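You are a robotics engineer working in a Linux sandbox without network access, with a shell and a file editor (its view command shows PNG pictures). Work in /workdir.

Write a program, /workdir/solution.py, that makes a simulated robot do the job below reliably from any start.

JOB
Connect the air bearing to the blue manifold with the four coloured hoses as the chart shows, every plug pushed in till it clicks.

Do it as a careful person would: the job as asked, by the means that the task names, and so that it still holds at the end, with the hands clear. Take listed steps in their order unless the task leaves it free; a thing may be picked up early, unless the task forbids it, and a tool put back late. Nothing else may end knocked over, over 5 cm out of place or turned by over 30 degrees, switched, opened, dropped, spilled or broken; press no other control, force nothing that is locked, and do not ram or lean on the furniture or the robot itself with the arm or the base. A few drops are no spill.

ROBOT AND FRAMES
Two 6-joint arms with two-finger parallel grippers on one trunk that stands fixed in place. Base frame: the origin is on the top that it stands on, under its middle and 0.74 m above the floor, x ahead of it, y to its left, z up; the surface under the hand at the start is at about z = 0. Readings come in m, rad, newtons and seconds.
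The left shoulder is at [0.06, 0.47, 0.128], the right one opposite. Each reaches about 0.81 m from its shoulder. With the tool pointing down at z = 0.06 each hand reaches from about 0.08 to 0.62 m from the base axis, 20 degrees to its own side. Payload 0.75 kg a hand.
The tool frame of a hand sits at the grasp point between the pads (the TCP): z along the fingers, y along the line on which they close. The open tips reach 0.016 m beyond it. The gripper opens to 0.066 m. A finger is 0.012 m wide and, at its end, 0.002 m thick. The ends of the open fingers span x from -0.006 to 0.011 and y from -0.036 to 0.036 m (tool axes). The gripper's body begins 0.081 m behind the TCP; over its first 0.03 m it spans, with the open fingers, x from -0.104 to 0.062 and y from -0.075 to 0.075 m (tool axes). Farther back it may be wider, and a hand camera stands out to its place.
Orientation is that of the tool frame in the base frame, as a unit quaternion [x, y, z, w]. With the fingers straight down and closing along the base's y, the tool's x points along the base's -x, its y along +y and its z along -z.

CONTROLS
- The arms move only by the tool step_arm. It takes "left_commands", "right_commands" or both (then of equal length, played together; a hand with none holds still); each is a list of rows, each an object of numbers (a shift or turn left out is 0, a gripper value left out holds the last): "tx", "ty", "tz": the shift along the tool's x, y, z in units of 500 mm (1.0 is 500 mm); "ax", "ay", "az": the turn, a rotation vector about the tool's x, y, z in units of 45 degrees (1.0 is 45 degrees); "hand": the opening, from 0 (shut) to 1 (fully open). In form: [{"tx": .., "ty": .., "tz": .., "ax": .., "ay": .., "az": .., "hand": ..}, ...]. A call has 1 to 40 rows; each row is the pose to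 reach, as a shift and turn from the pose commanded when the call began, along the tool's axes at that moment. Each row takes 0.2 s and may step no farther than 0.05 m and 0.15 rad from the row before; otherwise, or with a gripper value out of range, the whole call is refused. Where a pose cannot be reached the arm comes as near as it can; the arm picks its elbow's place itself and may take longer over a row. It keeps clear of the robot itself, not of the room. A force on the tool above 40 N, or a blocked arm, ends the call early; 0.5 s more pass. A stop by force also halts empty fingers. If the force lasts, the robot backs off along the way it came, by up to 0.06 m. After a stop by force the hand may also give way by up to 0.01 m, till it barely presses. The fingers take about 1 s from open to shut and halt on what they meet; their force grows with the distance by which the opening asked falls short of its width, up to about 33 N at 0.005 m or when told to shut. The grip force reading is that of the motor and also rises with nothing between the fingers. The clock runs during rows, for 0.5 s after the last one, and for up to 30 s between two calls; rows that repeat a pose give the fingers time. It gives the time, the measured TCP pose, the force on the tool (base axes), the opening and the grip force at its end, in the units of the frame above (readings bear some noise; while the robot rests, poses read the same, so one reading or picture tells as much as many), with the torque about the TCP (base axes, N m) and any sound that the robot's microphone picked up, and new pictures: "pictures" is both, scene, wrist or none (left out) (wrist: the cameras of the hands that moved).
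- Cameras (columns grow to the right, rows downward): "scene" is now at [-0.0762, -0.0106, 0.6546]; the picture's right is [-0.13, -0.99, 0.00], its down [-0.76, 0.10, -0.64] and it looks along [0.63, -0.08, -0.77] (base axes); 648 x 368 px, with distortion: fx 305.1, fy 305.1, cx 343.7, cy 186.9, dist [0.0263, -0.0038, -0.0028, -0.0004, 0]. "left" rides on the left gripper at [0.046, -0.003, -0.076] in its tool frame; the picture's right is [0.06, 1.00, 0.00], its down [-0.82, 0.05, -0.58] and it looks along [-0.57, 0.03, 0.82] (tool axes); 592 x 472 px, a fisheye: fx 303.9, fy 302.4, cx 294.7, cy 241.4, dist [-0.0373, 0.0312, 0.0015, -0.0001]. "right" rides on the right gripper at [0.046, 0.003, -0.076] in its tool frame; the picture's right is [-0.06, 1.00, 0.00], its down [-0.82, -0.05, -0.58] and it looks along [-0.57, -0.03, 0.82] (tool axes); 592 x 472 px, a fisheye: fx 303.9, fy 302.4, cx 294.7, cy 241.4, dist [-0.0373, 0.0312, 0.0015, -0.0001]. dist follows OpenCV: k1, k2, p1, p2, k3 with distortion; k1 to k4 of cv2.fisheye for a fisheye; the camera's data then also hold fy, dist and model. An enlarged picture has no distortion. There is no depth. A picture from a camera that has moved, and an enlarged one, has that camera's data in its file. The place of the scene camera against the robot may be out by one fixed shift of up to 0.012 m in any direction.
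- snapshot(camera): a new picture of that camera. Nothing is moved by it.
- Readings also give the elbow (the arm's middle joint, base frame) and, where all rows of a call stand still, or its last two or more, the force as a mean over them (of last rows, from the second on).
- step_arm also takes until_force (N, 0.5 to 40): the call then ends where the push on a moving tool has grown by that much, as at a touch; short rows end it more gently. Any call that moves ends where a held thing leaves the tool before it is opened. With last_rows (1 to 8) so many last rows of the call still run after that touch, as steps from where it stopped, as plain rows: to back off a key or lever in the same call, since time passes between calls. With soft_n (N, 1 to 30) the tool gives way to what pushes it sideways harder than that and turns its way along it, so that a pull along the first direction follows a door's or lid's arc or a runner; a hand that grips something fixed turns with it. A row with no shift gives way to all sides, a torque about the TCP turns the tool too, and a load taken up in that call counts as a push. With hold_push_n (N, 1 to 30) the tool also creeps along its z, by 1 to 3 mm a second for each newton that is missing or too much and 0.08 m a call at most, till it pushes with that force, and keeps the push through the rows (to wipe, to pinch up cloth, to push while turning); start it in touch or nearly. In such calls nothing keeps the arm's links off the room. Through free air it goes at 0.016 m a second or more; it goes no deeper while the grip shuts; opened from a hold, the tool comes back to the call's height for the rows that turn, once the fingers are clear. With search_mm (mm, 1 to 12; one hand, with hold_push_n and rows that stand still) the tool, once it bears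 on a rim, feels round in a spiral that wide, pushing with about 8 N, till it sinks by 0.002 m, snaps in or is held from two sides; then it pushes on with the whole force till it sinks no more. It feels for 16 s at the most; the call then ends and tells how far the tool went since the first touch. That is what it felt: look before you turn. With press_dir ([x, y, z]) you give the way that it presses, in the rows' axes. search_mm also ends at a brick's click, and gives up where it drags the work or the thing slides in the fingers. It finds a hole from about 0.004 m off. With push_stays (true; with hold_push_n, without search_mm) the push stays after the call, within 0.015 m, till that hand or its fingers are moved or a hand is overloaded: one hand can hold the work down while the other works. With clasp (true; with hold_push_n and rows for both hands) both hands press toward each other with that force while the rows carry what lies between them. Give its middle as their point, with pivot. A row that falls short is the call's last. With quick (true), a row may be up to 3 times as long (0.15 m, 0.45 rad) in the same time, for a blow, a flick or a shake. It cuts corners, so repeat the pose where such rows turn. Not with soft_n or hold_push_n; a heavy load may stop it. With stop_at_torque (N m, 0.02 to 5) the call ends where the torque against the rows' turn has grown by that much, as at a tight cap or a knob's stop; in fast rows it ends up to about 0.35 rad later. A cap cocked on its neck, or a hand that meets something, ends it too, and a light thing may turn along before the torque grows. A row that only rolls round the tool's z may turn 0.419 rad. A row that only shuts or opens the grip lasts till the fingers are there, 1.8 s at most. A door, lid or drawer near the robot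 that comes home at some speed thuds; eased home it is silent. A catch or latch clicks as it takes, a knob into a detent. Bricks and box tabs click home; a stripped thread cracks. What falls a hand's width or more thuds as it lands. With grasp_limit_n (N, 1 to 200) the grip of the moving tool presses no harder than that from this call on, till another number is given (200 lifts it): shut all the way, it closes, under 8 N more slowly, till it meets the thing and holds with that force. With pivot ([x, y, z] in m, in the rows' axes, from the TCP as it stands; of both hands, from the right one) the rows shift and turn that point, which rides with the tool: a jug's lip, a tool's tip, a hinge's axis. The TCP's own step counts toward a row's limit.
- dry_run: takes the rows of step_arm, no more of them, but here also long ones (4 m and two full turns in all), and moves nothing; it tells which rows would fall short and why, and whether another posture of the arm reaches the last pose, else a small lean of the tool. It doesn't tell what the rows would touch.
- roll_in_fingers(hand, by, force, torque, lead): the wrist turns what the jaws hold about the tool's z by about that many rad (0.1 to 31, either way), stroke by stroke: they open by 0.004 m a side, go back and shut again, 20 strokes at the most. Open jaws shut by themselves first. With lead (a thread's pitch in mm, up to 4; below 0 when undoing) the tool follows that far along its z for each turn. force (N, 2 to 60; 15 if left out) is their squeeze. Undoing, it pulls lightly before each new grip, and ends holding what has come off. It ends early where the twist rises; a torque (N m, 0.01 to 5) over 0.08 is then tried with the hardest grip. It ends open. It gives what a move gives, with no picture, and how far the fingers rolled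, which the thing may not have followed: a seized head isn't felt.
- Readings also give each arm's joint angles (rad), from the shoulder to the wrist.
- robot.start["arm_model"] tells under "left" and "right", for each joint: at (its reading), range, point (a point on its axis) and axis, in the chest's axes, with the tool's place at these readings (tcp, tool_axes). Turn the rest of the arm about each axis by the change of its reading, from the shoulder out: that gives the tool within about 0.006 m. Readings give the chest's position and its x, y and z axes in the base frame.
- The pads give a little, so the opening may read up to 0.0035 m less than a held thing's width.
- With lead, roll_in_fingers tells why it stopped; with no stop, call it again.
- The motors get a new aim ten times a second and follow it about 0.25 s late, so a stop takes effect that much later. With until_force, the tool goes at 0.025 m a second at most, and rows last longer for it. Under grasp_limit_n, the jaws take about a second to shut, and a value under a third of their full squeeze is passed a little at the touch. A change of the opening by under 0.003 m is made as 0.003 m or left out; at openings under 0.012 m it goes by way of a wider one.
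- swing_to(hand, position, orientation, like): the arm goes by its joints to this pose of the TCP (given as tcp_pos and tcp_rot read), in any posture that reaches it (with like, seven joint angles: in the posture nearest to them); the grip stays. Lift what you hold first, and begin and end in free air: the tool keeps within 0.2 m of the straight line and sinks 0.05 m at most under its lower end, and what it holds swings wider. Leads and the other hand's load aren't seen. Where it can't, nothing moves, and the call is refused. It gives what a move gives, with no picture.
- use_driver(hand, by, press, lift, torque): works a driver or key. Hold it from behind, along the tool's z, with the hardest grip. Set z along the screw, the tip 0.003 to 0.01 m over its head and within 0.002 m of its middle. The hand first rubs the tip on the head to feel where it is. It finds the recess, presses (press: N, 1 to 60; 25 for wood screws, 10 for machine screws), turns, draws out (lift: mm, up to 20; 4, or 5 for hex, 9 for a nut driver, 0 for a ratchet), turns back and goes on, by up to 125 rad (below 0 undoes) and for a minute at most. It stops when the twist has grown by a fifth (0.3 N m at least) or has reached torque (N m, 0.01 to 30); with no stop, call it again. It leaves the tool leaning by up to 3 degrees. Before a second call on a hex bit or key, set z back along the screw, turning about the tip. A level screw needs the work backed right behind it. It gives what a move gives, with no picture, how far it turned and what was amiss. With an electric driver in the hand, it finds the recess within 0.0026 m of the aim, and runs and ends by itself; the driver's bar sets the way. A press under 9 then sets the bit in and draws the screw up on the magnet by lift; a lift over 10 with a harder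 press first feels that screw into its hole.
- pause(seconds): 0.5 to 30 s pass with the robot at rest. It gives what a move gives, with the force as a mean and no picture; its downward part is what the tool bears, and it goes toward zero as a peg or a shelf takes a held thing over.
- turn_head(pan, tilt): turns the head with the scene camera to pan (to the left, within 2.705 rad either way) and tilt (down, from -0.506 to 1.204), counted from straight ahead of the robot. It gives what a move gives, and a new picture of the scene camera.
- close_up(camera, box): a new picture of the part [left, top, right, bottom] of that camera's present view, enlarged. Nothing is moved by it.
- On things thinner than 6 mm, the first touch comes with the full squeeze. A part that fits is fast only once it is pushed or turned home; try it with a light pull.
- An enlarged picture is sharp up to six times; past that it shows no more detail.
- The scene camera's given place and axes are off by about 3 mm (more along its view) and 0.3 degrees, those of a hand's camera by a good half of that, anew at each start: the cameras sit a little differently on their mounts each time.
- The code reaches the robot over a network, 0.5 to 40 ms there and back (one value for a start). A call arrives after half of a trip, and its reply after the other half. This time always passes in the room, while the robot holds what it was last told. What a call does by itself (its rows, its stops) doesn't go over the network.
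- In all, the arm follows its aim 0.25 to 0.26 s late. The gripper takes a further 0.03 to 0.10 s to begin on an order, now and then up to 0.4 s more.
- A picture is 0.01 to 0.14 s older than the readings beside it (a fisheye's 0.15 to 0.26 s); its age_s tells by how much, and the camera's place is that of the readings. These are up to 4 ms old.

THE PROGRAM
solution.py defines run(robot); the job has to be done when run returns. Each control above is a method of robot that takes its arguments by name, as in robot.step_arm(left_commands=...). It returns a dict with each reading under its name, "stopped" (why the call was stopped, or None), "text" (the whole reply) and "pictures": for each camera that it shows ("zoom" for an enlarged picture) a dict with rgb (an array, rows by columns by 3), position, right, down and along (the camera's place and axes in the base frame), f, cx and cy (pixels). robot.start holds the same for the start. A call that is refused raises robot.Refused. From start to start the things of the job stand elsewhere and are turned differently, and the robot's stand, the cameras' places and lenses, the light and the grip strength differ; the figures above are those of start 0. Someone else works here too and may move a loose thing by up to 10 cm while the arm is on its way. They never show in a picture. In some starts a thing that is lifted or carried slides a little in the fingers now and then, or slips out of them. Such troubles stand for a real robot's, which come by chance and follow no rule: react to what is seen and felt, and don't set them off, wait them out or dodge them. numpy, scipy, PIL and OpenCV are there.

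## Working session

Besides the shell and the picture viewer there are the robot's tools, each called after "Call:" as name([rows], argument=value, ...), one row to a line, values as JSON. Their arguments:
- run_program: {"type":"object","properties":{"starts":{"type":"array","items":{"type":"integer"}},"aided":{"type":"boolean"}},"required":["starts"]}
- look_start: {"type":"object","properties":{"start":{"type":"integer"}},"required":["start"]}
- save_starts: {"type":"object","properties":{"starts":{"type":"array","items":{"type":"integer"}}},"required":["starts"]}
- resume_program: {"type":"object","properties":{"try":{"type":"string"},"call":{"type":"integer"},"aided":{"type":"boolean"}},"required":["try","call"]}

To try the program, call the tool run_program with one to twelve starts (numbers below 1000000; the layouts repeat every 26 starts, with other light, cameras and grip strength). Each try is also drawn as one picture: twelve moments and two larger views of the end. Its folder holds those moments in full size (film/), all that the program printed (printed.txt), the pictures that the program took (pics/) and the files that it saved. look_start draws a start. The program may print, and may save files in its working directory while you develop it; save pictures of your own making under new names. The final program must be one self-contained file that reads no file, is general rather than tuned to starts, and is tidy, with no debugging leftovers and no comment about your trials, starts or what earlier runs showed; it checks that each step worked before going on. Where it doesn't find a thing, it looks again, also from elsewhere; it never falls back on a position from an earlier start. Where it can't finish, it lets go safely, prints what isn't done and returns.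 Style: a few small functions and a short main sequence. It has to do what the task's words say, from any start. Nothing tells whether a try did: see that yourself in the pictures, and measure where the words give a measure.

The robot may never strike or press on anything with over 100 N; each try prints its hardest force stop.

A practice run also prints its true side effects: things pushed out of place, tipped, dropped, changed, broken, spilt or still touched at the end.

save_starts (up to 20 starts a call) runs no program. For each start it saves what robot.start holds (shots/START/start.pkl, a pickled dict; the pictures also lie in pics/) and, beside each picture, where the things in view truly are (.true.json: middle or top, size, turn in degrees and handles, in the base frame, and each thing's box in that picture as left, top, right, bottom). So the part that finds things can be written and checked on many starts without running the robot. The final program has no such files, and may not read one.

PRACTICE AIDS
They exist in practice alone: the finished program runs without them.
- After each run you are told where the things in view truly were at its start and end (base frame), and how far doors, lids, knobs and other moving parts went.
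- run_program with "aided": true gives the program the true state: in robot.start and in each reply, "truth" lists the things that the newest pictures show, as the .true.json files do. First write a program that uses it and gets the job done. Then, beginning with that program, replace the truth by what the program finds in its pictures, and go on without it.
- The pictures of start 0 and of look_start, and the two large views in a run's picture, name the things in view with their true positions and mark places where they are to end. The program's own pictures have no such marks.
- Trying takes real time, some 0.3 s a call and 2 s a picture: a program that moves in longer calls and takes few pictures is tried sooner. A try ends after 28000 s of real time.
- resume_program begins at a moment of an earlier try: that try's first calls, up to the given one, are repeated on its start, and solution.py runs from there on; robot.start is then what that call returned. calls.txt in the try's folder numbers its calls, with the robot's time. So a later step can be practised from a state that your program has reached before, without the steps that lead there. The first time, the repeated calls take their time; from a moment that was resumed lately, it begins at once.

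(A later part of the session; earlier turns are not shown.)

```bash
cd /workdir && wc -l src/*.py && cat mk.sh && cat src/a_head.py src/b_vision.py src/c_spot.py
```

```text
  219 src/a_head.py
  112 src/b_vision.py
   76 src/c_spot.py
   50 src/d_chart.py
   94 src/e_arms.py
   98 src/f_bench.py
  177 src/g_handle.py
  201 src/h_insert.py
   28 src/i_main.py
 1055 total
#!/bin/bash
cd /workdir && cat src/*.py exp/dbg.py "$@" > solution.py && python3 -c "import ast;ast.parse(open('solution.py').read())"
"""Connect the air bearing to the manifold with four hoses, as the chart shows."""
import itertools

import cv2
import numpy as np
from scipy.optimize import least_squares, linear_sum_assignment
from scipy.spatial.transform import Rotation

UP = np.array([0.0, 0.0, 1.0])
SOCKET_Z, PITCH = 0.0365, 0.042
RING_INNER, RING_OUTER = 0.00673, 0.00942
# Plug outlines as (distance from the body's middle towards the tip, radius).
BODY = np.array([(-0.014, 0.006), (-0.012, 0.008), (0.013, 0.008), (0.014, 0.007)])
STEM = np.array([(0.014, 0.003), (0.0283, 0.003), (0.0298, 0.002)])
TIP = STEM[-1, 0]
PATCH = (0.62, 0.66)  # the part of the table that one picture is searched for plugs in
COLOURS = ("red", "yellow", "blue", "green")
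SIDES = {"left": 1, "right": -1}
SHOULDER = (0.06, 0.47, 0.128)
PARKED = [0.09, -0.41, 0.0, 1.67, 0.0, 1.89, -0.61]  # joint angles of an arm that is out of the way
LEAN = 48  # degrees between the fingers and a plug that is held for pushing in
HOLD = 0.0065  # how far above the middle of its body such a plug is held


class Setback(Exception):
    """A step did not work; the message says what was seen or felt."""


# ---------------------------------------------------------------- geometry

def unit(v):
    return v / np.linalg.norm(v, axis=-1, keepdims=True)


def heading(degrees):
    return np.array([np.cos(np.radians(degrees)), np.sin(np.radians(degrees)), 0.0])


def azimuth(v):
    return np.degrees(np.arctan2(v[1], v[0]))


def wrap(degrees):
    return (degrees + 180) % 360 - 180


def angle(a, b):
    return np.degrees(np.arccos(np.clip(unit(a) @ unit(b), -1, 1)))


def turn(vector):
    return Rotation.from_rotvec(vector).as_matrix()


def turn_between(a, b):
    axis = np.cross(a, b)
    return turn(axis / (np.linalg.norm(axis) + 1e-12) * np.radians(angle(a, b)))


def axes(z, x):
    """The rotation with this z axis and its x axis as near to x as can be."""
    z = unit(z)
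    x = unit(x - z * (x @ z))
    return np.column_stack([x, np.cross(z, x), z])


class Pose:
    """A rigid transform; pose(points) applies it and a @ b chains two."""

    def __init__(self, p=(0, 0, 0), R=np.eye(3)):
        self.p, self.R = np.array(p, float), np.array(R, float)

    def __call__(self, points):
        return np.asarray(points) @ self.R.T + self.p

    def __matmul__(self, other):
        return Pose(self(other.p), self.R @ other.R)

    @property
    def z(self):
        return self.R[:, 2]

    def inverse(self):
        return Pose(-self.R.T @ self.p, self.R.T)

    def shifted(self, shift):
        return Pose(self.p + shift, self.R)

    def turned(self, R, pivot):
        return Pose(pivot + R @ (self.p - pivot), R @ self.R)


# ---------------------------------------------------------------- pictures

def white_balanced(rgb):
    """The picture without the colour cast of its grey parts."""
    pixels = np.r_[rgb[::5, ::5].reshape(-1, 3), [[128, 128, 128]]]
    grey = pixels[(pixels.min(1) > 0.72 * pixels.max(1)) & (pixels.min(1) > 40) & (pixels.max(1) < 250)]
    return (rgb / np.median(grey / grey.mean(1, keepdims=True), axis=0)).astype(np.float32)


class View:
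    """A picture with its camera."""

    def __init__(self, picture):
        self.rgb = white_balanced(picture["rgb"])
        self.pose = Pose(picture["position"], axes(np.array(picture["along"]), np.array(picture["right"])))
        self.f = np.array([picture["f"], picture.get("fy", picture["f"])])
        self.c = np.array([picture["cx"], picture["cy"]])
        self.fisheye = picture.get("model") == "fisheye"
        self.dist = np.array(picture.get("dist", np.zeros(5)), float)

    def project(self, points):
        q = self.pose.inverse()(points)
        if self.fisheye:
            r = np.hypot(q[..., :1], q[..., 1:2]) + 1e-12
            t = np.minimum(np.arctan2(r, q[..., 2:]), 1.5)
            return q[..., :2] / r * t * np.polyval(np.r_[self.dist[::-1], 1], t * t) * self.f + self.c
        n = np.clip(q[..., :2] / np.maximum(q[..., 2:], 1e-6), -2.5, 2.5)
        k1, k2, p1, p2, _ = self.dist
        rr, tangential = (n * n).sum(-1, keepdims=True), np.array([p2, p1])
        n = n * (1 + k1 * rr + k2 * rr * rr + 2 * (n @ tangential)[..., None]) + rr * tangential
        return n * self.f + self.c

    def rays(self, pixels):
        K = np.array([[self.f[0], 0, self.c[0]], [0, self.f[1], self.c[1]], [0, 0, 1]])
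        undistort = cv2.fisheye.undistortPoints if self.fisheye else cv2.undistortPoints
        n = undistort(np.array(pixels, float).reshape(-1, 1, 2), K, self.dist).reshape(-1, 2)
        return unit(np.c_[n, np.ones(len(n))] @ self.pose.R.T)

    def on_level(self, pixels, z):
        rays = self.rays(pixels)
        return self.pose.p + rays * (z - self.pose.p[2]) / rays[:, 2:]

    def shows(self, pixels, margin=2):
        return ((pixels >= margin) & (pixels < np.array(self.rgb.shape[1::-1]) - margin - 1)).all(-1)

    def flatten(self, plane, size, step):
        """The picture laid onto the x-y plane of a pose, and the points of that plane."""
        x, y = (np.arange(-s / 2, s / 2, step) for s in size)
        points = plane(np.stack([*np.meshgrid(x, y), np.zeros((len(y), len(x)))], -1))
        return sample(self.rgb, self.project(points), cv2.BORDER_CONSTANT), points


def sample(image, pixels, border=cv2.BORDER_REPLICATE):
    return cv2.remap(image, pixels.astype(np.float32), None, cv2.INTER_LINEAR, borderMode=border)


def blur(image, sigma):
    return cv2.GaussianBlur(image, (0, 0), sigma)


def tint(rgb, colour):
    """How strongly each pixel leans to a hose colour; grey gives 0."""
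    r, g, b = np.moveaxis(rgb, -1, 0)
    return {"red": r - np.maximum(g, b) - np.maximum(g - b, 0), "green": g - np.maximum(r, b),
            "blue": b - np.maximum(r, g), "yellow": np.minimum(r - b, 1.5 * (g - b))}[colour]


def find_edges(image, pixels, normals, reach):
    """Where an image falls off along each normal: the offsets and the edges' strengths."""
    step = max(reach / 12, 0.5)
    t = np.arange(-reach - 2 * step, reach + 2.5 * step, step)
    along = normals[:, ::-1] * [1, -1]
    profile = sum(sample(image, (pixels + s * along)[:, None] + normals[:, None] * t[:, None]) for s in (-1.5, 0, 1.5))
    fall = (profile[:, :-2] - profile[:, 2:]) / 3
    fall = np.linalg.norm(fall, axis=2) if fall.ndim == 3 else fall
    t = t[1:-1]
    k = 1 + np.argmax((np.sqrt(np.maximum(fall, 0)) * np.exp(-0.5 * (t / reach) ** 2))[:, 1:-1], axis=1)
    before, peak, after = (fall[np.arange(len(k)), k + i] for i in (-1, 0, 1))
    within = np.clip(0.5 * (before - after) / np.minimum(before - 2 * peak + after, -1e-6), -0.5, 0.5)
    return t[k] + within * step, np.where(peak >= np.maximum(before, after), peak, 0)


def fit_outline(view, outline, guess, pivot, slack, reaches):
    """Move a model till its outline lies on the picture's edges.

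    outline(pose) yields (edge image, model points, outward normals in the picture). The model turns
    about the pivot; slack is its likely error (m, rad); reaches are the edge search widths (m).
    Returns the pose and the share of the outline that the picture bears out.
    """
    centre = guess(pivot)
    scale = view.f[0] / np.linalg.norm(centre - view.pose.p)
    x, sigma = np.zeros(6), np.repeat(slack, 3)

    def place(x):
        return guess.turned(turn(x[3:]), centre).shifted(x[:3])

    for reach in reaches:
        reach, found = max(reach * scale, 2.5), []
        for image, points, normals in outline(place(x)):
            pixels = view.project(place(x)(points))
            seen = view.shows(pixels)
            if seen.any():
                offsets, strength = find_edges(image, pixels[seen], normals[seen], reach)
                found.append((points[seen], normals[seen], pixels[seen] + normals[seen] * offsets[:, None],
                              np.clip(strength / 5 - 0.4, 0, 1)))
        if not found:
            return guess, 0.0
        points, normals, edges, trust = map(np.concatenate, zip(*found))
        width = max(reach / 4, 0.8)

        def misses(x):
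            return ((view.project(place(x)(points)) - edges) * normals).sum(1) / width

        for _ in range(3):
            weight = 0.5 * np.sqrt(trust / (1 + misses(x) ** 2))
            x = least_squares(lambda x: np.r_[misses(x) * weight, x / sigma], x, method="lm", x_scale=sigma, max_nfev=15).x
    return place(x), float(np.mean(trust * (np.abs(misses(x)) < 2)))


def best(fits):
    """The best of some (pose, quality) pairs."""
    return max(fits, key=lambda fit: fit[1])


def circle(radius, count):
    t = np.arange(count) * 2 * np.pi / count
    return radius * np.c_[np.cos(t), np.sin(t), np.zeros(count)]


# ---------------------------------------------------------------- plugs

def silhouette(view, pose, profile, count):
    """Points spread round the outline of a convex turned part, with their normals in the picture."""
    points = np.concatenate([circle(radius, 48) + UP * height for height, radius in profile])
    pixels = view.project(pose(points))
    corners = cv2.convexHull(pixels.astype(np.float32), returnPoints=False)[:, 0]
    corners = np.r_[corners, corners[:1]]
    sides = np.diff(pixels[corners], axis=0) + 1e-9
    length = np.r_[0, np.cumsum(np.linalg.norm(sides, axis=1))]
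    at = (np.arange(count) + 0.5) / count * length[-1]
    normals = unit(sides[np.searchsorted(length, at) - 1, ::-1] * [1, -1])
    return np.column_stack([np.interp(at, length, points[corners, i]) for i in range(3)]), normals


def body_outline(view, pose):
    """The outline of a plug's body without the part that its stem or hose hides."""
    points, normals = silhouette(view, pose, BODY, 120)
    eye = pose.inverse()(view.pose.p)
    behind = (points[:, 2] * eye[2] > 0) & (np.abs(points @ unit(np.cross(UP, eye))) < 0.005)
    return points[~behind], normals[~behind]


def track_plug(view, colour, guess, slack=(0.002, 0.1), hidden=0):
    """The pose of a plug (origin in its body, z towards the tip) from a close guess, and how well it fits."""
    smooth = blur(view.rgb, 0.8)
    even = 20 * np.sqrt(smooth + 5)
    tinted = np.dstack([even, 2 * tint(smooth, colour)])

    def outline(pose):
        yield tinted, *body_outline(view, pose)
        points, normals = silhouette(view, pose, STEM, 70)
        free = (points[:, 2] > STEM[0, 0] + 0.003) & (points[:, 2] < TIP - hidden + 1e-6)
        yield even, points[free], normals[free]

    return fit_outline(view, outline, guess, -0.006 * UP, slack, [0.0013, 0.001, 0.0006, 0.0004, 0.0003])


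def fit_plug(view, colour, guess, slack=(0.01, 0.2), reach=0.004, hidden=0):
    """The same from a rough guess."""
    tinted = tint(blur(view.rgb, 0.8), colour)
    pose, _ = fit_outline(view, lambda pose: [(tinted, *body_outline(view, pose))], guess, np.zeros(3), slack,
                          [reach, reach, 0.002, 0.001])
    return track_plug(view, colour, pose, slack, hidden)


def follow_plug(view, colour, last, hidden):
    """The same for a held plug, which may have slid or turned in the fingers since it was last seen."""
    plug, quality = track_plug(view, colour, last, hidden=hidden)
    fits = [(plug, quality + 0.06), fit_plug(view, colour, last, hidden=hidden)]
    fits += [track_plug(view, colour, last @ Pose(0.0025 * k * UP), hidden=hidden) for k in (-3, -2, -1, 1, 2, 3)]
    return best(fits)


# ---------------------------------------------------------------- sockets

def fit_rings(view, sockets, guess, reaches=(0.003, 0.003, 0.0015, 0.0008, 0.0004)):
    """The transform that lays the sockets' brass rings onto a picture, and how well it fits."""
    brass = tint(blur(view.rgb, 0.8), "yellow")

    def rings(pose):
        for radius, outward in ((RING_OUTER, 1), (RING_INNER, -1)):
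            rim = sockets[:, None] + circle(radius, 32)
            pixels = view.project(pose(rim))
            normals = unit((np.roll(pixels, -1, 1) - np.roll(pixels, 1, 1))[..., ::-1] * [1, -1] + 1e-9)
            normals *= np.sign((normals * (pixels - pixels.mean(1, keepdims=True))).sum(-1, keepdims=True))
            yield brass, rim.reshape(-1, 3), outward * normals.reshape(-1, 2)

    return fit_outline(view, rings, guess, sockets[0], (0.01, 0.06), reaches)


def spot_rings(view, plane, size):
    """Middles of the ring-like brass marks on a plane, the clearest first."""
    step = 0.0007
    flat, points = view.flatten(plane, size, step)
    flat = blur(flat, 0.8)
    brass = np.clip(tint(flat, "yellow") / (flat.mean(2) + 15) - 0.05, 0, 0.3)
    y, x = np.mgrid[-22:23, -22:23] * step
    r, sector = np.hypot(x, y), (np.arctan2(y, x) * 3 / np.pi + 3).astype(int) % 6

    def mean(region):
        return cv2.filter2D(brass, -1, (region / region.sum()).astype(np.float32))

    arcs = np.sort([mean((r > RING_INNER) & (r < RING_OUTER) & (sector == k)) for k in range(6)], axis=0)
    score = arcs[:4].mean(0) - mean(r < 0.004) - mean((r > 0.012) & (r < 0.015))
    peaks = (score > 0.03) & (score >= cv2.dilate(score, np.ones((31, 31), np.uint8)))
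    return points[peaks][np.argsort(-score[peaks])]


def match_rings(view, sockets, guess, slack=(0.008, 0.06)):
    """The transform near the guess that puts most sockets on ring-like marks in the picture."""
    eye, fits, sigma = view.pose.p, [(guess, 0)], np.repeat(slack, 3)
    rays = unit(spot_rings(view, guess @ Pose(sockets.mean(0)), (0.3, 0.3))[:12] - eye)

    def place(x):
        return guess.turned(turn(x[3:]), eye).shifted(x[:3])

    def gaps(x):
        return np.cross((place(x)(sockets) - eye)[:, None], rays)

    for ray in rays:
        for socket in guess(sockets):
            if angle(socket - eye, ray) < 10:
                x = np.r_[0, 0, 0, np.cross(unit(socket - eye), ray)]
                for limit in (0.014, 0.008, 0.003):
                    sizes = np.linalg.norm(gaps(x), axis=2)
                    pairs = (sizes < limit) & (sizes == sizes.min(1, keepdims=True))
                    x = least_squares(lambda x: np.r_[gaps(x)[pairs].ravel() / 0.001, x / sigma], x, x_scale=sigma).x
                fits.append((place(x), pairs.sum() - 0.15 * np.sum((x / sigma) ** 2)))
    return best(fits)[0]


def morph(mask, operation, width):
    return cv2.morphologyEx(mask, operation, cv2.getStructuringElement(cv2.MORPH_ELLIPSE, (width, width)))


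def hose_mask(flat, colour):
    """The pixels of a hose's colour in a picture of 1 px/mm, without wide things such as the manifold."""
    smooth = blur(flat, 0.8)
    tinted = tint(smooth, colour)
    mask = ((tinted > 0.17 * smooth.max(2) + 3) & (tinted > 0.45 * morph(tinted, cv2.MORPH_DILATE, 7))).astype(np.uint8)
    wide = cv2.morphologyEx(morph(mask, cv2.MORPH_CLOSE, 27), cv2.MORPH_OPEN, np.ones((43, 43), np.uint8))
    return mask & ~morph(wide, cv2.MORPH_DILATE, 13)


def spot_plugs(view, colour, plane, size):
    """Rough poses of the plugs of one colour near a plane: stubs with a hose at one end, the clearest first."""
    flat, points = view.flatten(plane, size, 0.001)
    mask = hose_mask(flat, colour)
    thick = np.argwhere(morph(mask, cv2.MORPH_ERODE, 9)[::2, ::2]) * 2
    thick = thick[::len(thick) // 1500 + 1]
    offsets = np.mgrid[-42:43:2, -42:43:2].reshape(2, -1).T
    patches = np.pad(mask, 42)[tuple(np.moveaxis(thick[:, None] + offsets + 42, -1, 0))]
    directions = np.array([heading(degrees) for degrees in range(0, 360, 6)])
    u, v = offsets @ directions[:, 1::-1].T, np.abs(offsets @ (directions[:, :2] * [1, -1]).T)
    body, hose, flanks, ahead, collar = (patches @ (region / region.sum(0)) for region in (
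        (np.abs(u) < 14) & (v < 8), (u < -22) & (u > -40) & (v < 6), (np.abs(u) < 16) & (v > 11) & (v < 16),
        (u > 17) & (u < 32) & (v < 10), (u < -16) & (u > -22) & (v < 10)))
    scores = body + 0.8 * np.minimum(hose, 0.9 - hose) - 0.6 * flanks - 0.6 * ahead - 0.4 * collar
    plugs = []
    for k in np.argsort(-scores.max(1)):
        middle = points[tuple(thick[k])]
        if scores[k].max() > 0.95 and all(np.linalg.norm(middle - plug.p) > 0.019 for plug in plugs):
            plugs.append(Pose(middle, axes(plane.R @ directions[scores[k].argmax()], plane.z)))
    return plugs


def find_plug(view, colour, guess, within):
    """The exact pose of the plug nearest to a guess."""
    sight = unit(guess.p - view.pose.p)
    facing = axes(np.cross(guess.z, np.cross(sight, guess.z)), guess.z)
    for deeper in (0, -0.5, 0.5):
        plugs = spot_plugs(view, colour, Pose(guess.p + deeper * within * sight, facing), [2 * within + 0.09] * 2)
        plugs = [plug for plug in plugs if np.linalg.norm(plug.p - guess.p) < 1.1 * within and angle(plug.z, guess.z) < 75]
        plugs.sort(key=lambda plug: np.linalg.norm(plug.p - guess.p))
        for plug in plugs[:2] + [guess] * (within < 0.03 and not deeper):
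            fitted, quality = fit_plug(view, colour, plug, slack=(0.015, 0.25))
            if quality > 0.33 and np.linalg.norm(fitted.p - guess.p) < 1.1 * within + 0.015:
                return fitted
    raise Setback(f"the {colour} plug is not where it was expected")


def hose_aside(view, colour, plug):
    """How far to the robot's front of a hanging plug's axis its hose runs 0.125 m farther up."""
    plane = Pose(plug.p, axes(np.cross(heading(0), plug.z), -plug.z))
    mask, row = hose_mask(view.flatten(plane, (0.25, 0.2), 0.001)[0], colour), 100
    for column in mask.T[150::4]:
        near = [k for k in np.flatnonzero(column) if abs(k - row) < 8]
        row = np.mean(near) if near else row
    return (row - 100) * 0.001


def stands_proud(view, colour, socket):
    """Whether a plug is seen to stand short of its seat, judged by where its colour begins and ends."""
    tinted, front = tint(blur(view.rgb, 0.8), colour), azimuth(view.pose.p - socket)
    depths = np.arange(0.006, 0.0185, 0.0005)

    def band(radius, height):
        arc = [radius * heading(front + a) + UP * (height + h) for a in range(-50, 51, 10) for h in (-0.001, 0, 0.001)]
        return np.maximum(sample(tinted, view.project(socket + UP * (TIP - depths)[:, None, None] + arc)), 0)

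    full = np.percentile(band(0.008, 0), 80) + 5
    gap, foot, shoulder, nut = (np.minimum(band(radius, height) / full, 1).mean(1)
                                for radius, height in ((0.008, -0.015), (0.008, -0.011), (0.0045, 0.012), (0.004, 0.016)))
    score = foot - gap + shoulder - nut
    return score.max() > 0.45 and depths[score.argmax()] < 0.0133
```

```bash
cd /workdir && cat src/d_chart.py src/e_arms.py src/f_bench.py
```

```text
# ---------------------------------------------------------------- chart

def find_bar(view, colour):
    """The left and right ends of the chart's bar of one colour, in pixels."""
    smooth = blur(view.rgb, 0.7)
    mask = morph((tint(smooth, colour) > 0.17 * smooth.max(2) + 3).astype(np.uint8), cv2.MORPH_CLOSE, 9)
    bars = []
    for contour in cv2.findContours(mask, cv2.RETR_EXTERNAL, cv2.CHAIN_APPROX_NONE)[0]:
        corners = cv2.boxPoints(cv2.minAreaRect(contour))
        left, right = corners[np.argsort(corners[:, 0])].reshape(2, 2, 2)
        width, height = np.linalg.norm(right.mean(0) - left.mean(0)), np.linalg.norm(left[0] - left[1])
        if max(3 * height, 60) < width < 7 * height and cv2.contourArea(contour) > 0.6 * width * height:
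            bars.append((width, [left.mean(0), right.mean(0)]))
    if not bars:
        raise Setback(f"the chart's {colour} row is not in view")
    return max(bars, key=lambda bar: bar[0])[1]


def lettering(patch):
    """The dark writing on a light patch, cropped and scaled so that equal words correlate."""
    grey = patch.mean(2)
    light, dark = np.percentile(grey, [85, 1])
    _, labels, boxes, _ = cv2.connectedComponentsWithStats((grey < 0.55 * light + 0.45 * dark).astype(np.uint8))
    letter = (boxes[:, 1] > 0) & (boxes[:, 1] + boxes[:, 3] < len(grey)) & (boxes[:, 3] > 0.25 * len(grey))
    letter &= (boxes[:, 0] > 0) & (boxes[:, 0] + boxes[:, 2] < grey.shape[1])
    ink = letter[labels] & (labels > 0)
    x, y, width, height = cv2.boundingRect(ink.astype(np.uint8))
    if not width:
        return np.zeros(48 * 12)
    word = blur(cv2.resize(grey[y:y + height, x:x + width], (48, 12), interpolation=cv2.INTER_AREA), 0.7)
    return unit(word.ravel() - word.mean())


def read_chart(chart, bars, blocks, sockets):
    """For each hose colour, the outlet and the inlet whose labels match the words in its row of the chart."""
    top, bottom = bars[np.argsort(bars[:, 0, 1])[[0, -1]]]
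    columns = []
    for end, (first, last), (offset, width) in ((0, (-0.42, -0.02), (0.023, 0.02)), (1, (0.02, 0.92), (-0.037, 0.05))):
        v, u = np.mgrid[-0.5:0.5:0.02, first:last:0.006][..., None]
        words = [lettering(sample(chart.rgb, bar[end] + u * (bar[1] - bar[0]) + v * (bottom - top)[end] / 3)) for bar in bars]
        labels = [lettering(blocks.flatten(Pose(socket + offset * heading(90), axes(-UP, heading(-90))), (width, 0.021), 0.0003)[0])
                  for socket in sockets[end]]
        likeness = np.array(words) @ np.array(labels).T
        rows, matches = linear_sum_assignment(-likeness)
        if np.median(likeness[rows, matches]) < 0.5:
            raise Setback("the chart and the labels cannot be read")
        columns.append(matches.tolist())
    return dict(zip(COLOURS, zip(*columns)))


# ---------------------------------------------------------------- robot

def tool(azimuth, tilt=0):
    """The tool's orientation when it points down, tilted up towards an azimuth, with its camera behind."""
    return axes(heading(azimuth) * np.sin(np.radians(tilt)) - UP * np.cos(np.radians(tilt)), -heading(azimuth) - UP)


def mirrored(hand, x, y, z):
    return np.array([x, y * SIDES[hand], z])


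def other(hand):
    return "right" if hand == "left" else "left"


def arm_azimuth(hand, position):
    return azimuth(position - mirrored(hand, *SHOULDER))


def tool_azimuth(hand, pose):
    """The tool's azimuth, counted on from the direction in which its arm points."""
    arm = arm_azimuth(hand, pose.p)
    return arm + wrap(azimuth(pose.R[:, 1]) - 90 - arm)


class Rig:
    """The robot with its latest readings."""

    def __init__(self, robot):
        self.robot, self.state = robot, dict(robot.start)

    def call(self, control, **arguments):
        reply = getattr(self.robot, control)(**arguments)
        self.state.update(reply)
        return reply

    def pose(self, hand):
        return Pose(self.state[hand + "_tcp_pos"], Rotation.from_quat(self.state[hand + "_tcp_rot"]).as_matrix())

    def force(self, hand):
        return np.array(self.state[hand + "_ft_force"])

    def holds(self, hand):
        return 0.003 < self.state[hand + "_opening"] < 0.018

    def holders(self):
        return [hand for hand in SIDES if self.holds(hand)]

    def look(self, camera, box=None):
        if box is None:
            return View(self.call("snapshot", camera=camera)["pictures"][camera])
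        return View(self.call("close_up", camera=camera, box=[int(side) for side in box])["pictures"]["zoom"])

    def zoom(self, scene, middle, half):
        """An enlarged scene picture of the box with this middle and half size."""
        pixels = scene.project(middle + half * (2 * np.array(list(np.ndindex(2, 2, 2))) - 1))
        return self.look("scene", np.r_[np.maximum(pixels.min(0), 0), np.minimum(pixels.max(0), scene.rgb.shape[1::-1])])

    def move(self, goals, step=0.035, opening=None):
        """Take the hands straight to their goal poses, arriving together; the opening is for empty hands."""
        ways, commands = {}, {}
        for hand, goal in goals.items():
            way = self.pose(hand).inverse() @ goal
            ways[hand] = np.r_[way.p, Rotation.from_matrix(way.R).as_rotvec()]
        count = max(max(np.linalg.norm(way[:3]) / step, np.linalg.norm(way[3:]) / 0.13) for way in ways.values())
        count = int(np.clip(np.ceil(count), 1, 39))
        for hand, way in ways.items():
            way = way / np.repeat([0.5, np.pi / 4], 3)
            rows = [dict(zip(("tx", "ty", "tz", "ax", "ay", "az"), (way * min(k / count, 1)).tolist()))
                    for k in range(1, count + 2)]
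            if opening is not None and not self.holds(hand):
                rows[0]["hand"] = opening / 0.066
            commands[hand + "_commands"] = rows
        reply = self.call("step_arm", **commands)
        if reply["stopped"]:
            raise Setback(f"a move was stopped ({reply['stopped']})")
        return reply

    def swing(self, goals, **options):
        """A move whose turn about the vertical goes the way that the wrist allows."""
        middles = {}
        for hand, goal in goals.items():
            start = self.pose(hand)
            first, last = tool_azimuth(hand, start), tool_azimuth(hand, goal)
            if abs(last - first) > 110:
                middles[hand] = Pose(np.maximum((start.p + goal.p) / 2, [-1, -1, 0.27]), tool((first + last) / 2))
        if middles:
            self.move(middles, **options)
        self.move(goals, **options)

    def grip(self, hand, opening):
        return self.call("step_arm", **{hand + "_commands": [{"hand": opening / 0.066}]})


# ---------------------------------------------------------------- the bench

def find_manifold(view):
    """The middle of the long blue block."""
    flat, points = view.flatten(Pose([0.32, 0, SOCKET_Z]), (0.6, 0.8), 0.002)
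    blue = cv2.blur((tint(flat, "blue") > 0.2 * flat.max(2) + 3).astype(np.float32), (90, 24))
    if blue.max() < 0.35:
        raise Setback("the manifold is not in view")
    return points[blue > 0.93 * blue.max()].mean(0)


def find_sockets(view, middle):
    """The manifold's and the bearing's row of four sockets, each from far to near."""
    rings, rows = spot_rings(view, Pose(middle), (0.26, 0.3))[:14], []
    for far in rings:
        for near in rings:
            if abs(far[0] - near[0] - 3 * PITCH) < 0.012 and abs(far[1] - near[1]) < 0.04:
                gaps = np.linalg.norm(np.linspace(far, near, 4)[:, None] - rings, axis=2)
                if (gaps.min(1) < 0.004).sum() >= 3:
                    rows.append(np.linspace(far, near, 4))
    if len(rows) != 2:
        raise Setback("the two rows of sockets are not both in view")
    return np.array(sorted(rows, key=lambda row: -row[0, 1]))


class Bench:
    """Where the sockets and the chart are, and which two sockets each hose is to join."""

    def __init__(self, rig, pan, tilt):
        self.scene = View(rig.call("turn_head", pan=pan, tilt=tilt)["pictures"]["scene"])
        middle = find_manifold(self.scene) - 0.085 * heading(90)
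        blocks = rig.zoom(self.scene, middle, np.array([0.105, 0.14, 0]))
        self.sighted = sockets = find_sockets(blocks, middle)
        chart = rig.zoom(self.scene, sockets[:, 0].mean(0) + [0.22, -0.03, 0.07], np.array([0.15, 0.35, 0.1]))
        bars = np.array([find_bar(chart, colour) for colour in COLOURS])
        self.plan = read_chart(chart, bars, blocks, sockets)
        self.chart = chart.on_level(bars[np.argmax(bars[:, 0, 1])], 0).mean(0)
        eye, scale = self.scene.pose.p * [1, 1, 0] + UP * SOCKET_Z, 3 * PITCH / np.linalg.norm(sockets[:, 0] - sockets[:, 3], axis=1).mean()
        self.sockets = eye + (sockets - eye) * scale
        self.errors = {hand: Pose() for hand in SIDES}  # how far each hand's camera sees the sockets off these places

    def place(self, colour, hand):
        """The row and number of the socket for this hand's end of a hose."""
        row = list(SIDES).index(hand)
        return row, self.plan[colour][row]

    def unseated(self, rig, ends):
        """Those of the plugged-in ends that have not clicked or that the head's camera sees standing proud."""
        view = rig.zoom(self.scene, self.sighted.mean((0, 1)) + 0.014 * UP, np.array([0.085, 0.085, 0.025]))
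        return [end for end in ends
                if not end.home or stands_proud(view, end.colour, self.sighted[self.place(end.colour, end.hand)])]

    def room(self, points):
        """How far points lie from the blocks, the chart and the arms' bases, seen from above."""
        manifold, inlets = self.sockets.mean(1)[:, :2]
        boxes = [(manifold + [0.012, 0.013], [0.099, 0.03]), (inlets - [0, 0.024], [0.087, 0.039]),
                 (inlets - [0, 0.108], [0.04, 0.045]), (self.chart[:2] + [0.2, 0], [0.27, 0.21])]
        boxes += [(mirrored(hand, *SHOULDER)[:2], [0.1, 0.1]) for hand in SIDES]
        return np.min([np.linalg.norm(np.maximum(np.abs(points[..., :2] - middle) - half, 0), axis=-1) for middle, half in boxes], axis=0)


def survey(rig):
    for pan, tilt in ((0, 0.95), (0.15, 0.85), (-0.15, 1.05), (0, 0.75)):
        try:
            return Bench(rig, pan, tilt)
        except Setback as setback:
            print(f"Looking again: {setback}.")
    raise Setback("the sockets or the chart were not found")


def loose_plugs(view, bench, colours, plane):
    """The plugs of these hoses that lie on a patch of the table, as (free room round it, colour, pose)."""
    flat, points = view.flatten(plane, PATCH, 0.001)
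    masks = {colour: hose_mask(flat, colour) & (bench.room(points) > 0.01) for colour in colours}
    for colour in colours:
        others = points[sum(masks.values()) > masks[colour]]
        for plug in spot_plugs(view, colour, plane, PATCH):
            if bench.room(plug.p) > 0.005:
                yield np.linalg.norm(others - plug.p, axis=1).min(initial=min(bench.room(plug.p), 0.05)), colour, plug


def choose_plug(rig, bench, tries):
    """A lying plug of the hose that has been tried least; the hands' cameras look if the head's sees none."""
    planes = {hand: Pose([0.29, 0.27 * side - 0.03, 0.008]) for hand, side in SIDES.items()}
    found = [entry for plane in planes.values()
             for entry in loose_plugs(rig.zoom(bench.scene, plane.p, np.r_[PATCH, 0] / 2), bench, tries, plane)]
    if not found:
        rig.swing({hand: Pose(mirrored(hand, 0.25, 0.25, 0.3), tool(-30 * side, -15)) for hand, side in SIDES.items()})
        found = [entry for hand, plane in planes.items() for entry in loose_plugs(rig.look(hand), bench, tries, plane)]
        park(rig)
    if not found:
        raise Setback("no loose plug is in view")
    colour = min((colour for _, colour, _ in found), key=lambda colour: (tries[colour] // 2, COLOURS.index(colour)))
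    plugs = [plug for _, its_colour, plug in sorted(found, key=lambda entry: -entry[0]) if its_colour == colour]
    tries[colour] += 1
    return colour, plugs[(tries[colour] - 1) % len(plugs)]
```

```bash
cd /workdir && cat src/g_handle.py
```

```text
# ---------------------------------------------------------------- getting both plugs in hand

def inward(hand, y, z, tilt):
    """A tool pose over the middle of the bench that faces the other hand."""
    return Pose(mirrored(hand, 0.25, y, z), tool(-90 * SIDES[hand], tilt))


def rise(rig, height):
    """Lift the hands that are lower than this straight up."""
    low = {hand: rig.pose(hand) for hand in SIDES if rig.pose(hand).p[2] < height - 0.02}
    if low:
        rig.move({hand: pose.shifted(UP * (height - pose.p[2])) for hand, pose in low.items()}, step=0.025)


def park(rig):
    """Take the empty hands up and out of the scene camera's view."""
    rise(rig, 0.19)
    for hand, side in SIDES.items():
        goal = Pose(mirrored(hand, 0.28, 0.45, 0.32), tool(-40 * side))
        try:
            rig.call("swing_to", hand=hand, position=goal.p.tolist(), like=PARKED,
                     orientation=Rotation.from_matrix(goal.R).as_quat().tolist())
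        except rig.robot.Refused:
            rig.swing({hand: goal})


def take_hold(rig, hand, colour):
    rig.grip(hand, 0)
    if not 0.0105 < rig.state[hand + "_opening"] < 0.017:
        rig.grip(hand, 0.03)
        raise Setback(f"the fingers missed the {colour} plug")


def pick_up(rig, colour, plug):
    """Grip a lying plug from above with the nearer hand, and lift the hose clear of the table."""
    hand = "left" if plug.p[1] > 0 else "right"
    yaw = wrap(azimuth(-plug.z) - arm_azimuth(hand, plug.p))

    def above(height):
        turned = yaw + wrap(azimuth(-plug.z) - arm_azimuth(hand, plug.p) - yaw)
        return Pose(plug.p + UP * (0.010 + height), tool(arm_azimuth(hand, plug.p) + np.clip(turned, -170, 170)))

    rig.swing({hand: above(0.12)}, opening=0.066)
    plug = find_plug(rig.look(hand), colour, plug, 0.04)
    for height in (0.05, 0.02, 0.02, 0.02):
        rig.move({hand: above(height)}, opening=0.04 if height > 0.02 else 0.028)
        plug = find_plug(rig.look(hand), colour, plug, 0.02)
        if height < 0.03 and np.linalg.norm((plug.p - rig.pose(hand).p)[:2]) < 0.003:
            break
    for _ in range(3):
        rig.move({hand: above(0)}, step=0.01)
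        if rig.force(hand)[2] > 10:
            rig.move({hand: rig.pose(hand).shifted(UP * rig.force(hand)[2] / 3000)})
            break
        if abs(rig.pose(hand).p[2] - above(0).p[2]) < 0.0015:
            break
    take_hold(rig, hand, colour)
    rig.move({hand: rig.pose(hand).shifted(UP * 0.16)})
    rig.move({hand: Pose((rig.pose(hand).p + mirrored(hand, 0.25, 0.27, 0.5)) / 2, rig.pose(hand).R)})
    rig.swing({hand: inward(hand, 0.27, 0.34, 0)})
    rig.move({hand: inward(hand, 0.22, 0.42, 55)})


def held_plug(rig, hand, colour):
    """The pose of the held plug in the tool's frame."""
    view, pose, fits = rig.look(hand, [150, 40, 440, 330]), rig.pose(hand), []
    for lean, middle in ((LEAN, [0.005, 0, 0.008]), (90, [0, 0, 0.01])):
        guess = Pose(middle, axes(turn([0, np.radians(lean), 0]) @ UP, heading(90)))
        fits.append(fit_plug(view, colour, pose @ guess, reach=0.006))
    return pose.inverse() @ best(fits)[0]


def well_held(plug):
    """Whether the fingers hold a plug's upper half at a slant that keeps the hand's camera above the bearing."""
    return LEAN - 9 < angle(plug.z, UP) < LEAN + 3 and 0.006 < plug.p @ plug.z < 0.0145 and np.cross(plug.p, plug.z)[1] < 0.008


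def dangling(holder, plug, roll=0):
    """The pose in which the holder lets the hose arch over towards the other hand, and where its free plug then hangs."""
    tilt = max(angle(plug.z, UP) - 42, 10)
    top = inward(holder, 0.15, 0.397 + 0.001 * tilt, tilt) @ Pose(R=turn(UP * np.radians(roll) * SIDES[holder]))
    arch = heading(azimuth(-top.R @ plug.z))
    return top, Pose(top.p + 0.07 * arch - 0.16 * UP, axes(-0.15 * arch - UP, heading(0)))


def take_hanging(rig, hand, colour, roll):
    """Let the hose dangle from the other hand, which is rolled by so many degrees, and grip its free plug at a slant."""
    holder, ahead = other(hand), heading(-90 * SIDES[hand])
    top, plug = dangling(holder, held_plug(rig, holder, colour), roll)
    lookout = plug.p - 0.13 * ahead + 0.06 * UP + np.random.uniform(-0.01, 0.01, 3)
    rig.move({holder: top, hand: Pose(lookout, tool(azimuth(ahead), 70))}, opening=0.066)
    rig.call("pause", seconds=3)
    view = rig.look(hand)
    plug = find_plug(view, colour, plug, 0.1)
    # The tool stays rolled a little against the plug, so that the hose passes beside the hand's housing.
    aside = hose_aside(view, colour, plug)
    askew = heading(0) * np.copysign(max(0.032 - abs(aside), 0), aside) / 0.125

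    def grasp(back):
        return Pose(plug(-HOLD * UP) - 0.004 * R[:, 2] - back * ahead, R)

    for back in (0.045, 0.012, 0, 0, 0):
        if back:
            R, untouched = axes(plug.z + askew, ahead) @ axes(-UP, heading(0)).T @ tool(0, LEAN), plug.p
        rig.move({hand: grasp(back)})
        plug = find_plug(rig.look(hand), colour, plug, 0.025 + back / 3)
        if back == 0 and (plug.p - untouched) @ ahead > 0.018:
            raise Setback(f"the hand pushes the {colour} hose away")
        if back == 0 and np.linalg.norm((rig.pose(hand).p - grasp(0).p) * [0.4, 1, 1]) < 0.002:
            break
    take_hold(rig, hand, colour)


def let_go(rig, hand, plugs):
    """Release one of the two held plugs where it will hang from the other hand."""
    holder = other(hand)
    top, plug = dangling(holder, plugs[holder])
    rig.move({either: inward(either, 0.08, 0.3, 55) for either in SIDES})
    rig.move({holder: top, hand: Pose(plug.p, tool(-90 * SIDES[hand], min(angle(plugs[hand].z, UP) + 10, 75)))})
    rig.grip(hand, 0.066)
    rig.move({hand: rig.pose(hand).shifted(mirrored(hand, 0, 0.1, 0))})


def shake_out(rig, holder):
    """Turn the holding hand over and back, so that a hose that is caught on it or on itself drops free."""
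    rig.move({other(holder): rig.pose(other(holder)).shifted(mirrored(holder, 0, -0.08, 0))})
    rig.move({holder: inward(holder, 0.22, 0.46, 80), other(holder): inward(other(holder), 0.15, 0.3, 60)})
    for roll in (90, 180, 90, 0):
        rig.move({holder: inward(holder, 0.22, 0.46, 80) @ Pose(R=turn(-UP * np.radians(roll) * SIDES[holder]))})
    rig.call("pause", seconds=5)


def hold_both_ends(rig, colour):
    """From one plug in hand to both plugs held at a slant; gives their poses in the tools' frames."""
    rolls = itertools.cycle((0, 50, -50))
    roll = next(rolls)
    for _ in range(12):
        if not rig.holders():
            raise Setback(f"the {colour} hose has slipped out of the fingers")
        try:
            if len(rig.holders()) == 1:
                take_hanging(rig, other(*rig.holders()), colour, roll)
            plugs = {hand: held_plug(rig, hand, colour) for hand in SIDES}
            if all(map(well_held, plugs.values())):
                return plugs
            let_go(rig, max(SIDES, key=lambda hand: (not well_held(plugs[hand]), rig.pose(hand).p[2])), plugs)
        except Setback as setback:
            print(f"Trying again: {setback}.")
            roll = next(rolls)
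            if len(rig.holders()) == 1:
                shake_out(rig, *rig.holders())
    raise Setback(f"the {colour} plugs do not come to sit well in the fingers")


def release(rig, hands):
    """Open these hands where they are and draw them back."""
    for hand in hands:
        rig.grip(hand, 0.026)
    rig.move({hand: rig.pose(hand) @ Pose(-0.05 * UP) for hand in hands}, step=0.015)
    rig.move({hand: rig.pose(hand).shifted(mirrored(hand, 0, 0.08, 0.1)) for hand in hands})


def put_down(rig, bench):
    """Empty the hands: what is down at a socket or the table stays there, the rest is laid on a free spot."""
    low = [hand for hand in SIDES if rig.pose(hand).p[2] < 0.15]
    if low:
        release(rig, low)
    rise(rig, 0.3 if rig.holders() else 0.19)
    if len(rig.holders()) == 2:
        release(rig, ["left"])
    for hand in rig.holders():
        place = max((mirrored(hand, x, y, 0.04) for x, y in ((0.3, 0.3), (0.18, 0.22))), key=bench.room)
        rig.swing({hand: Pose(place + [0, 0, 0.3], tool(-90 * SIDES[hand], 20))})
        rig.move({hand: Pose(place, tool(-90 * SIDES[hand]))})
        release(rig, [hand])
```

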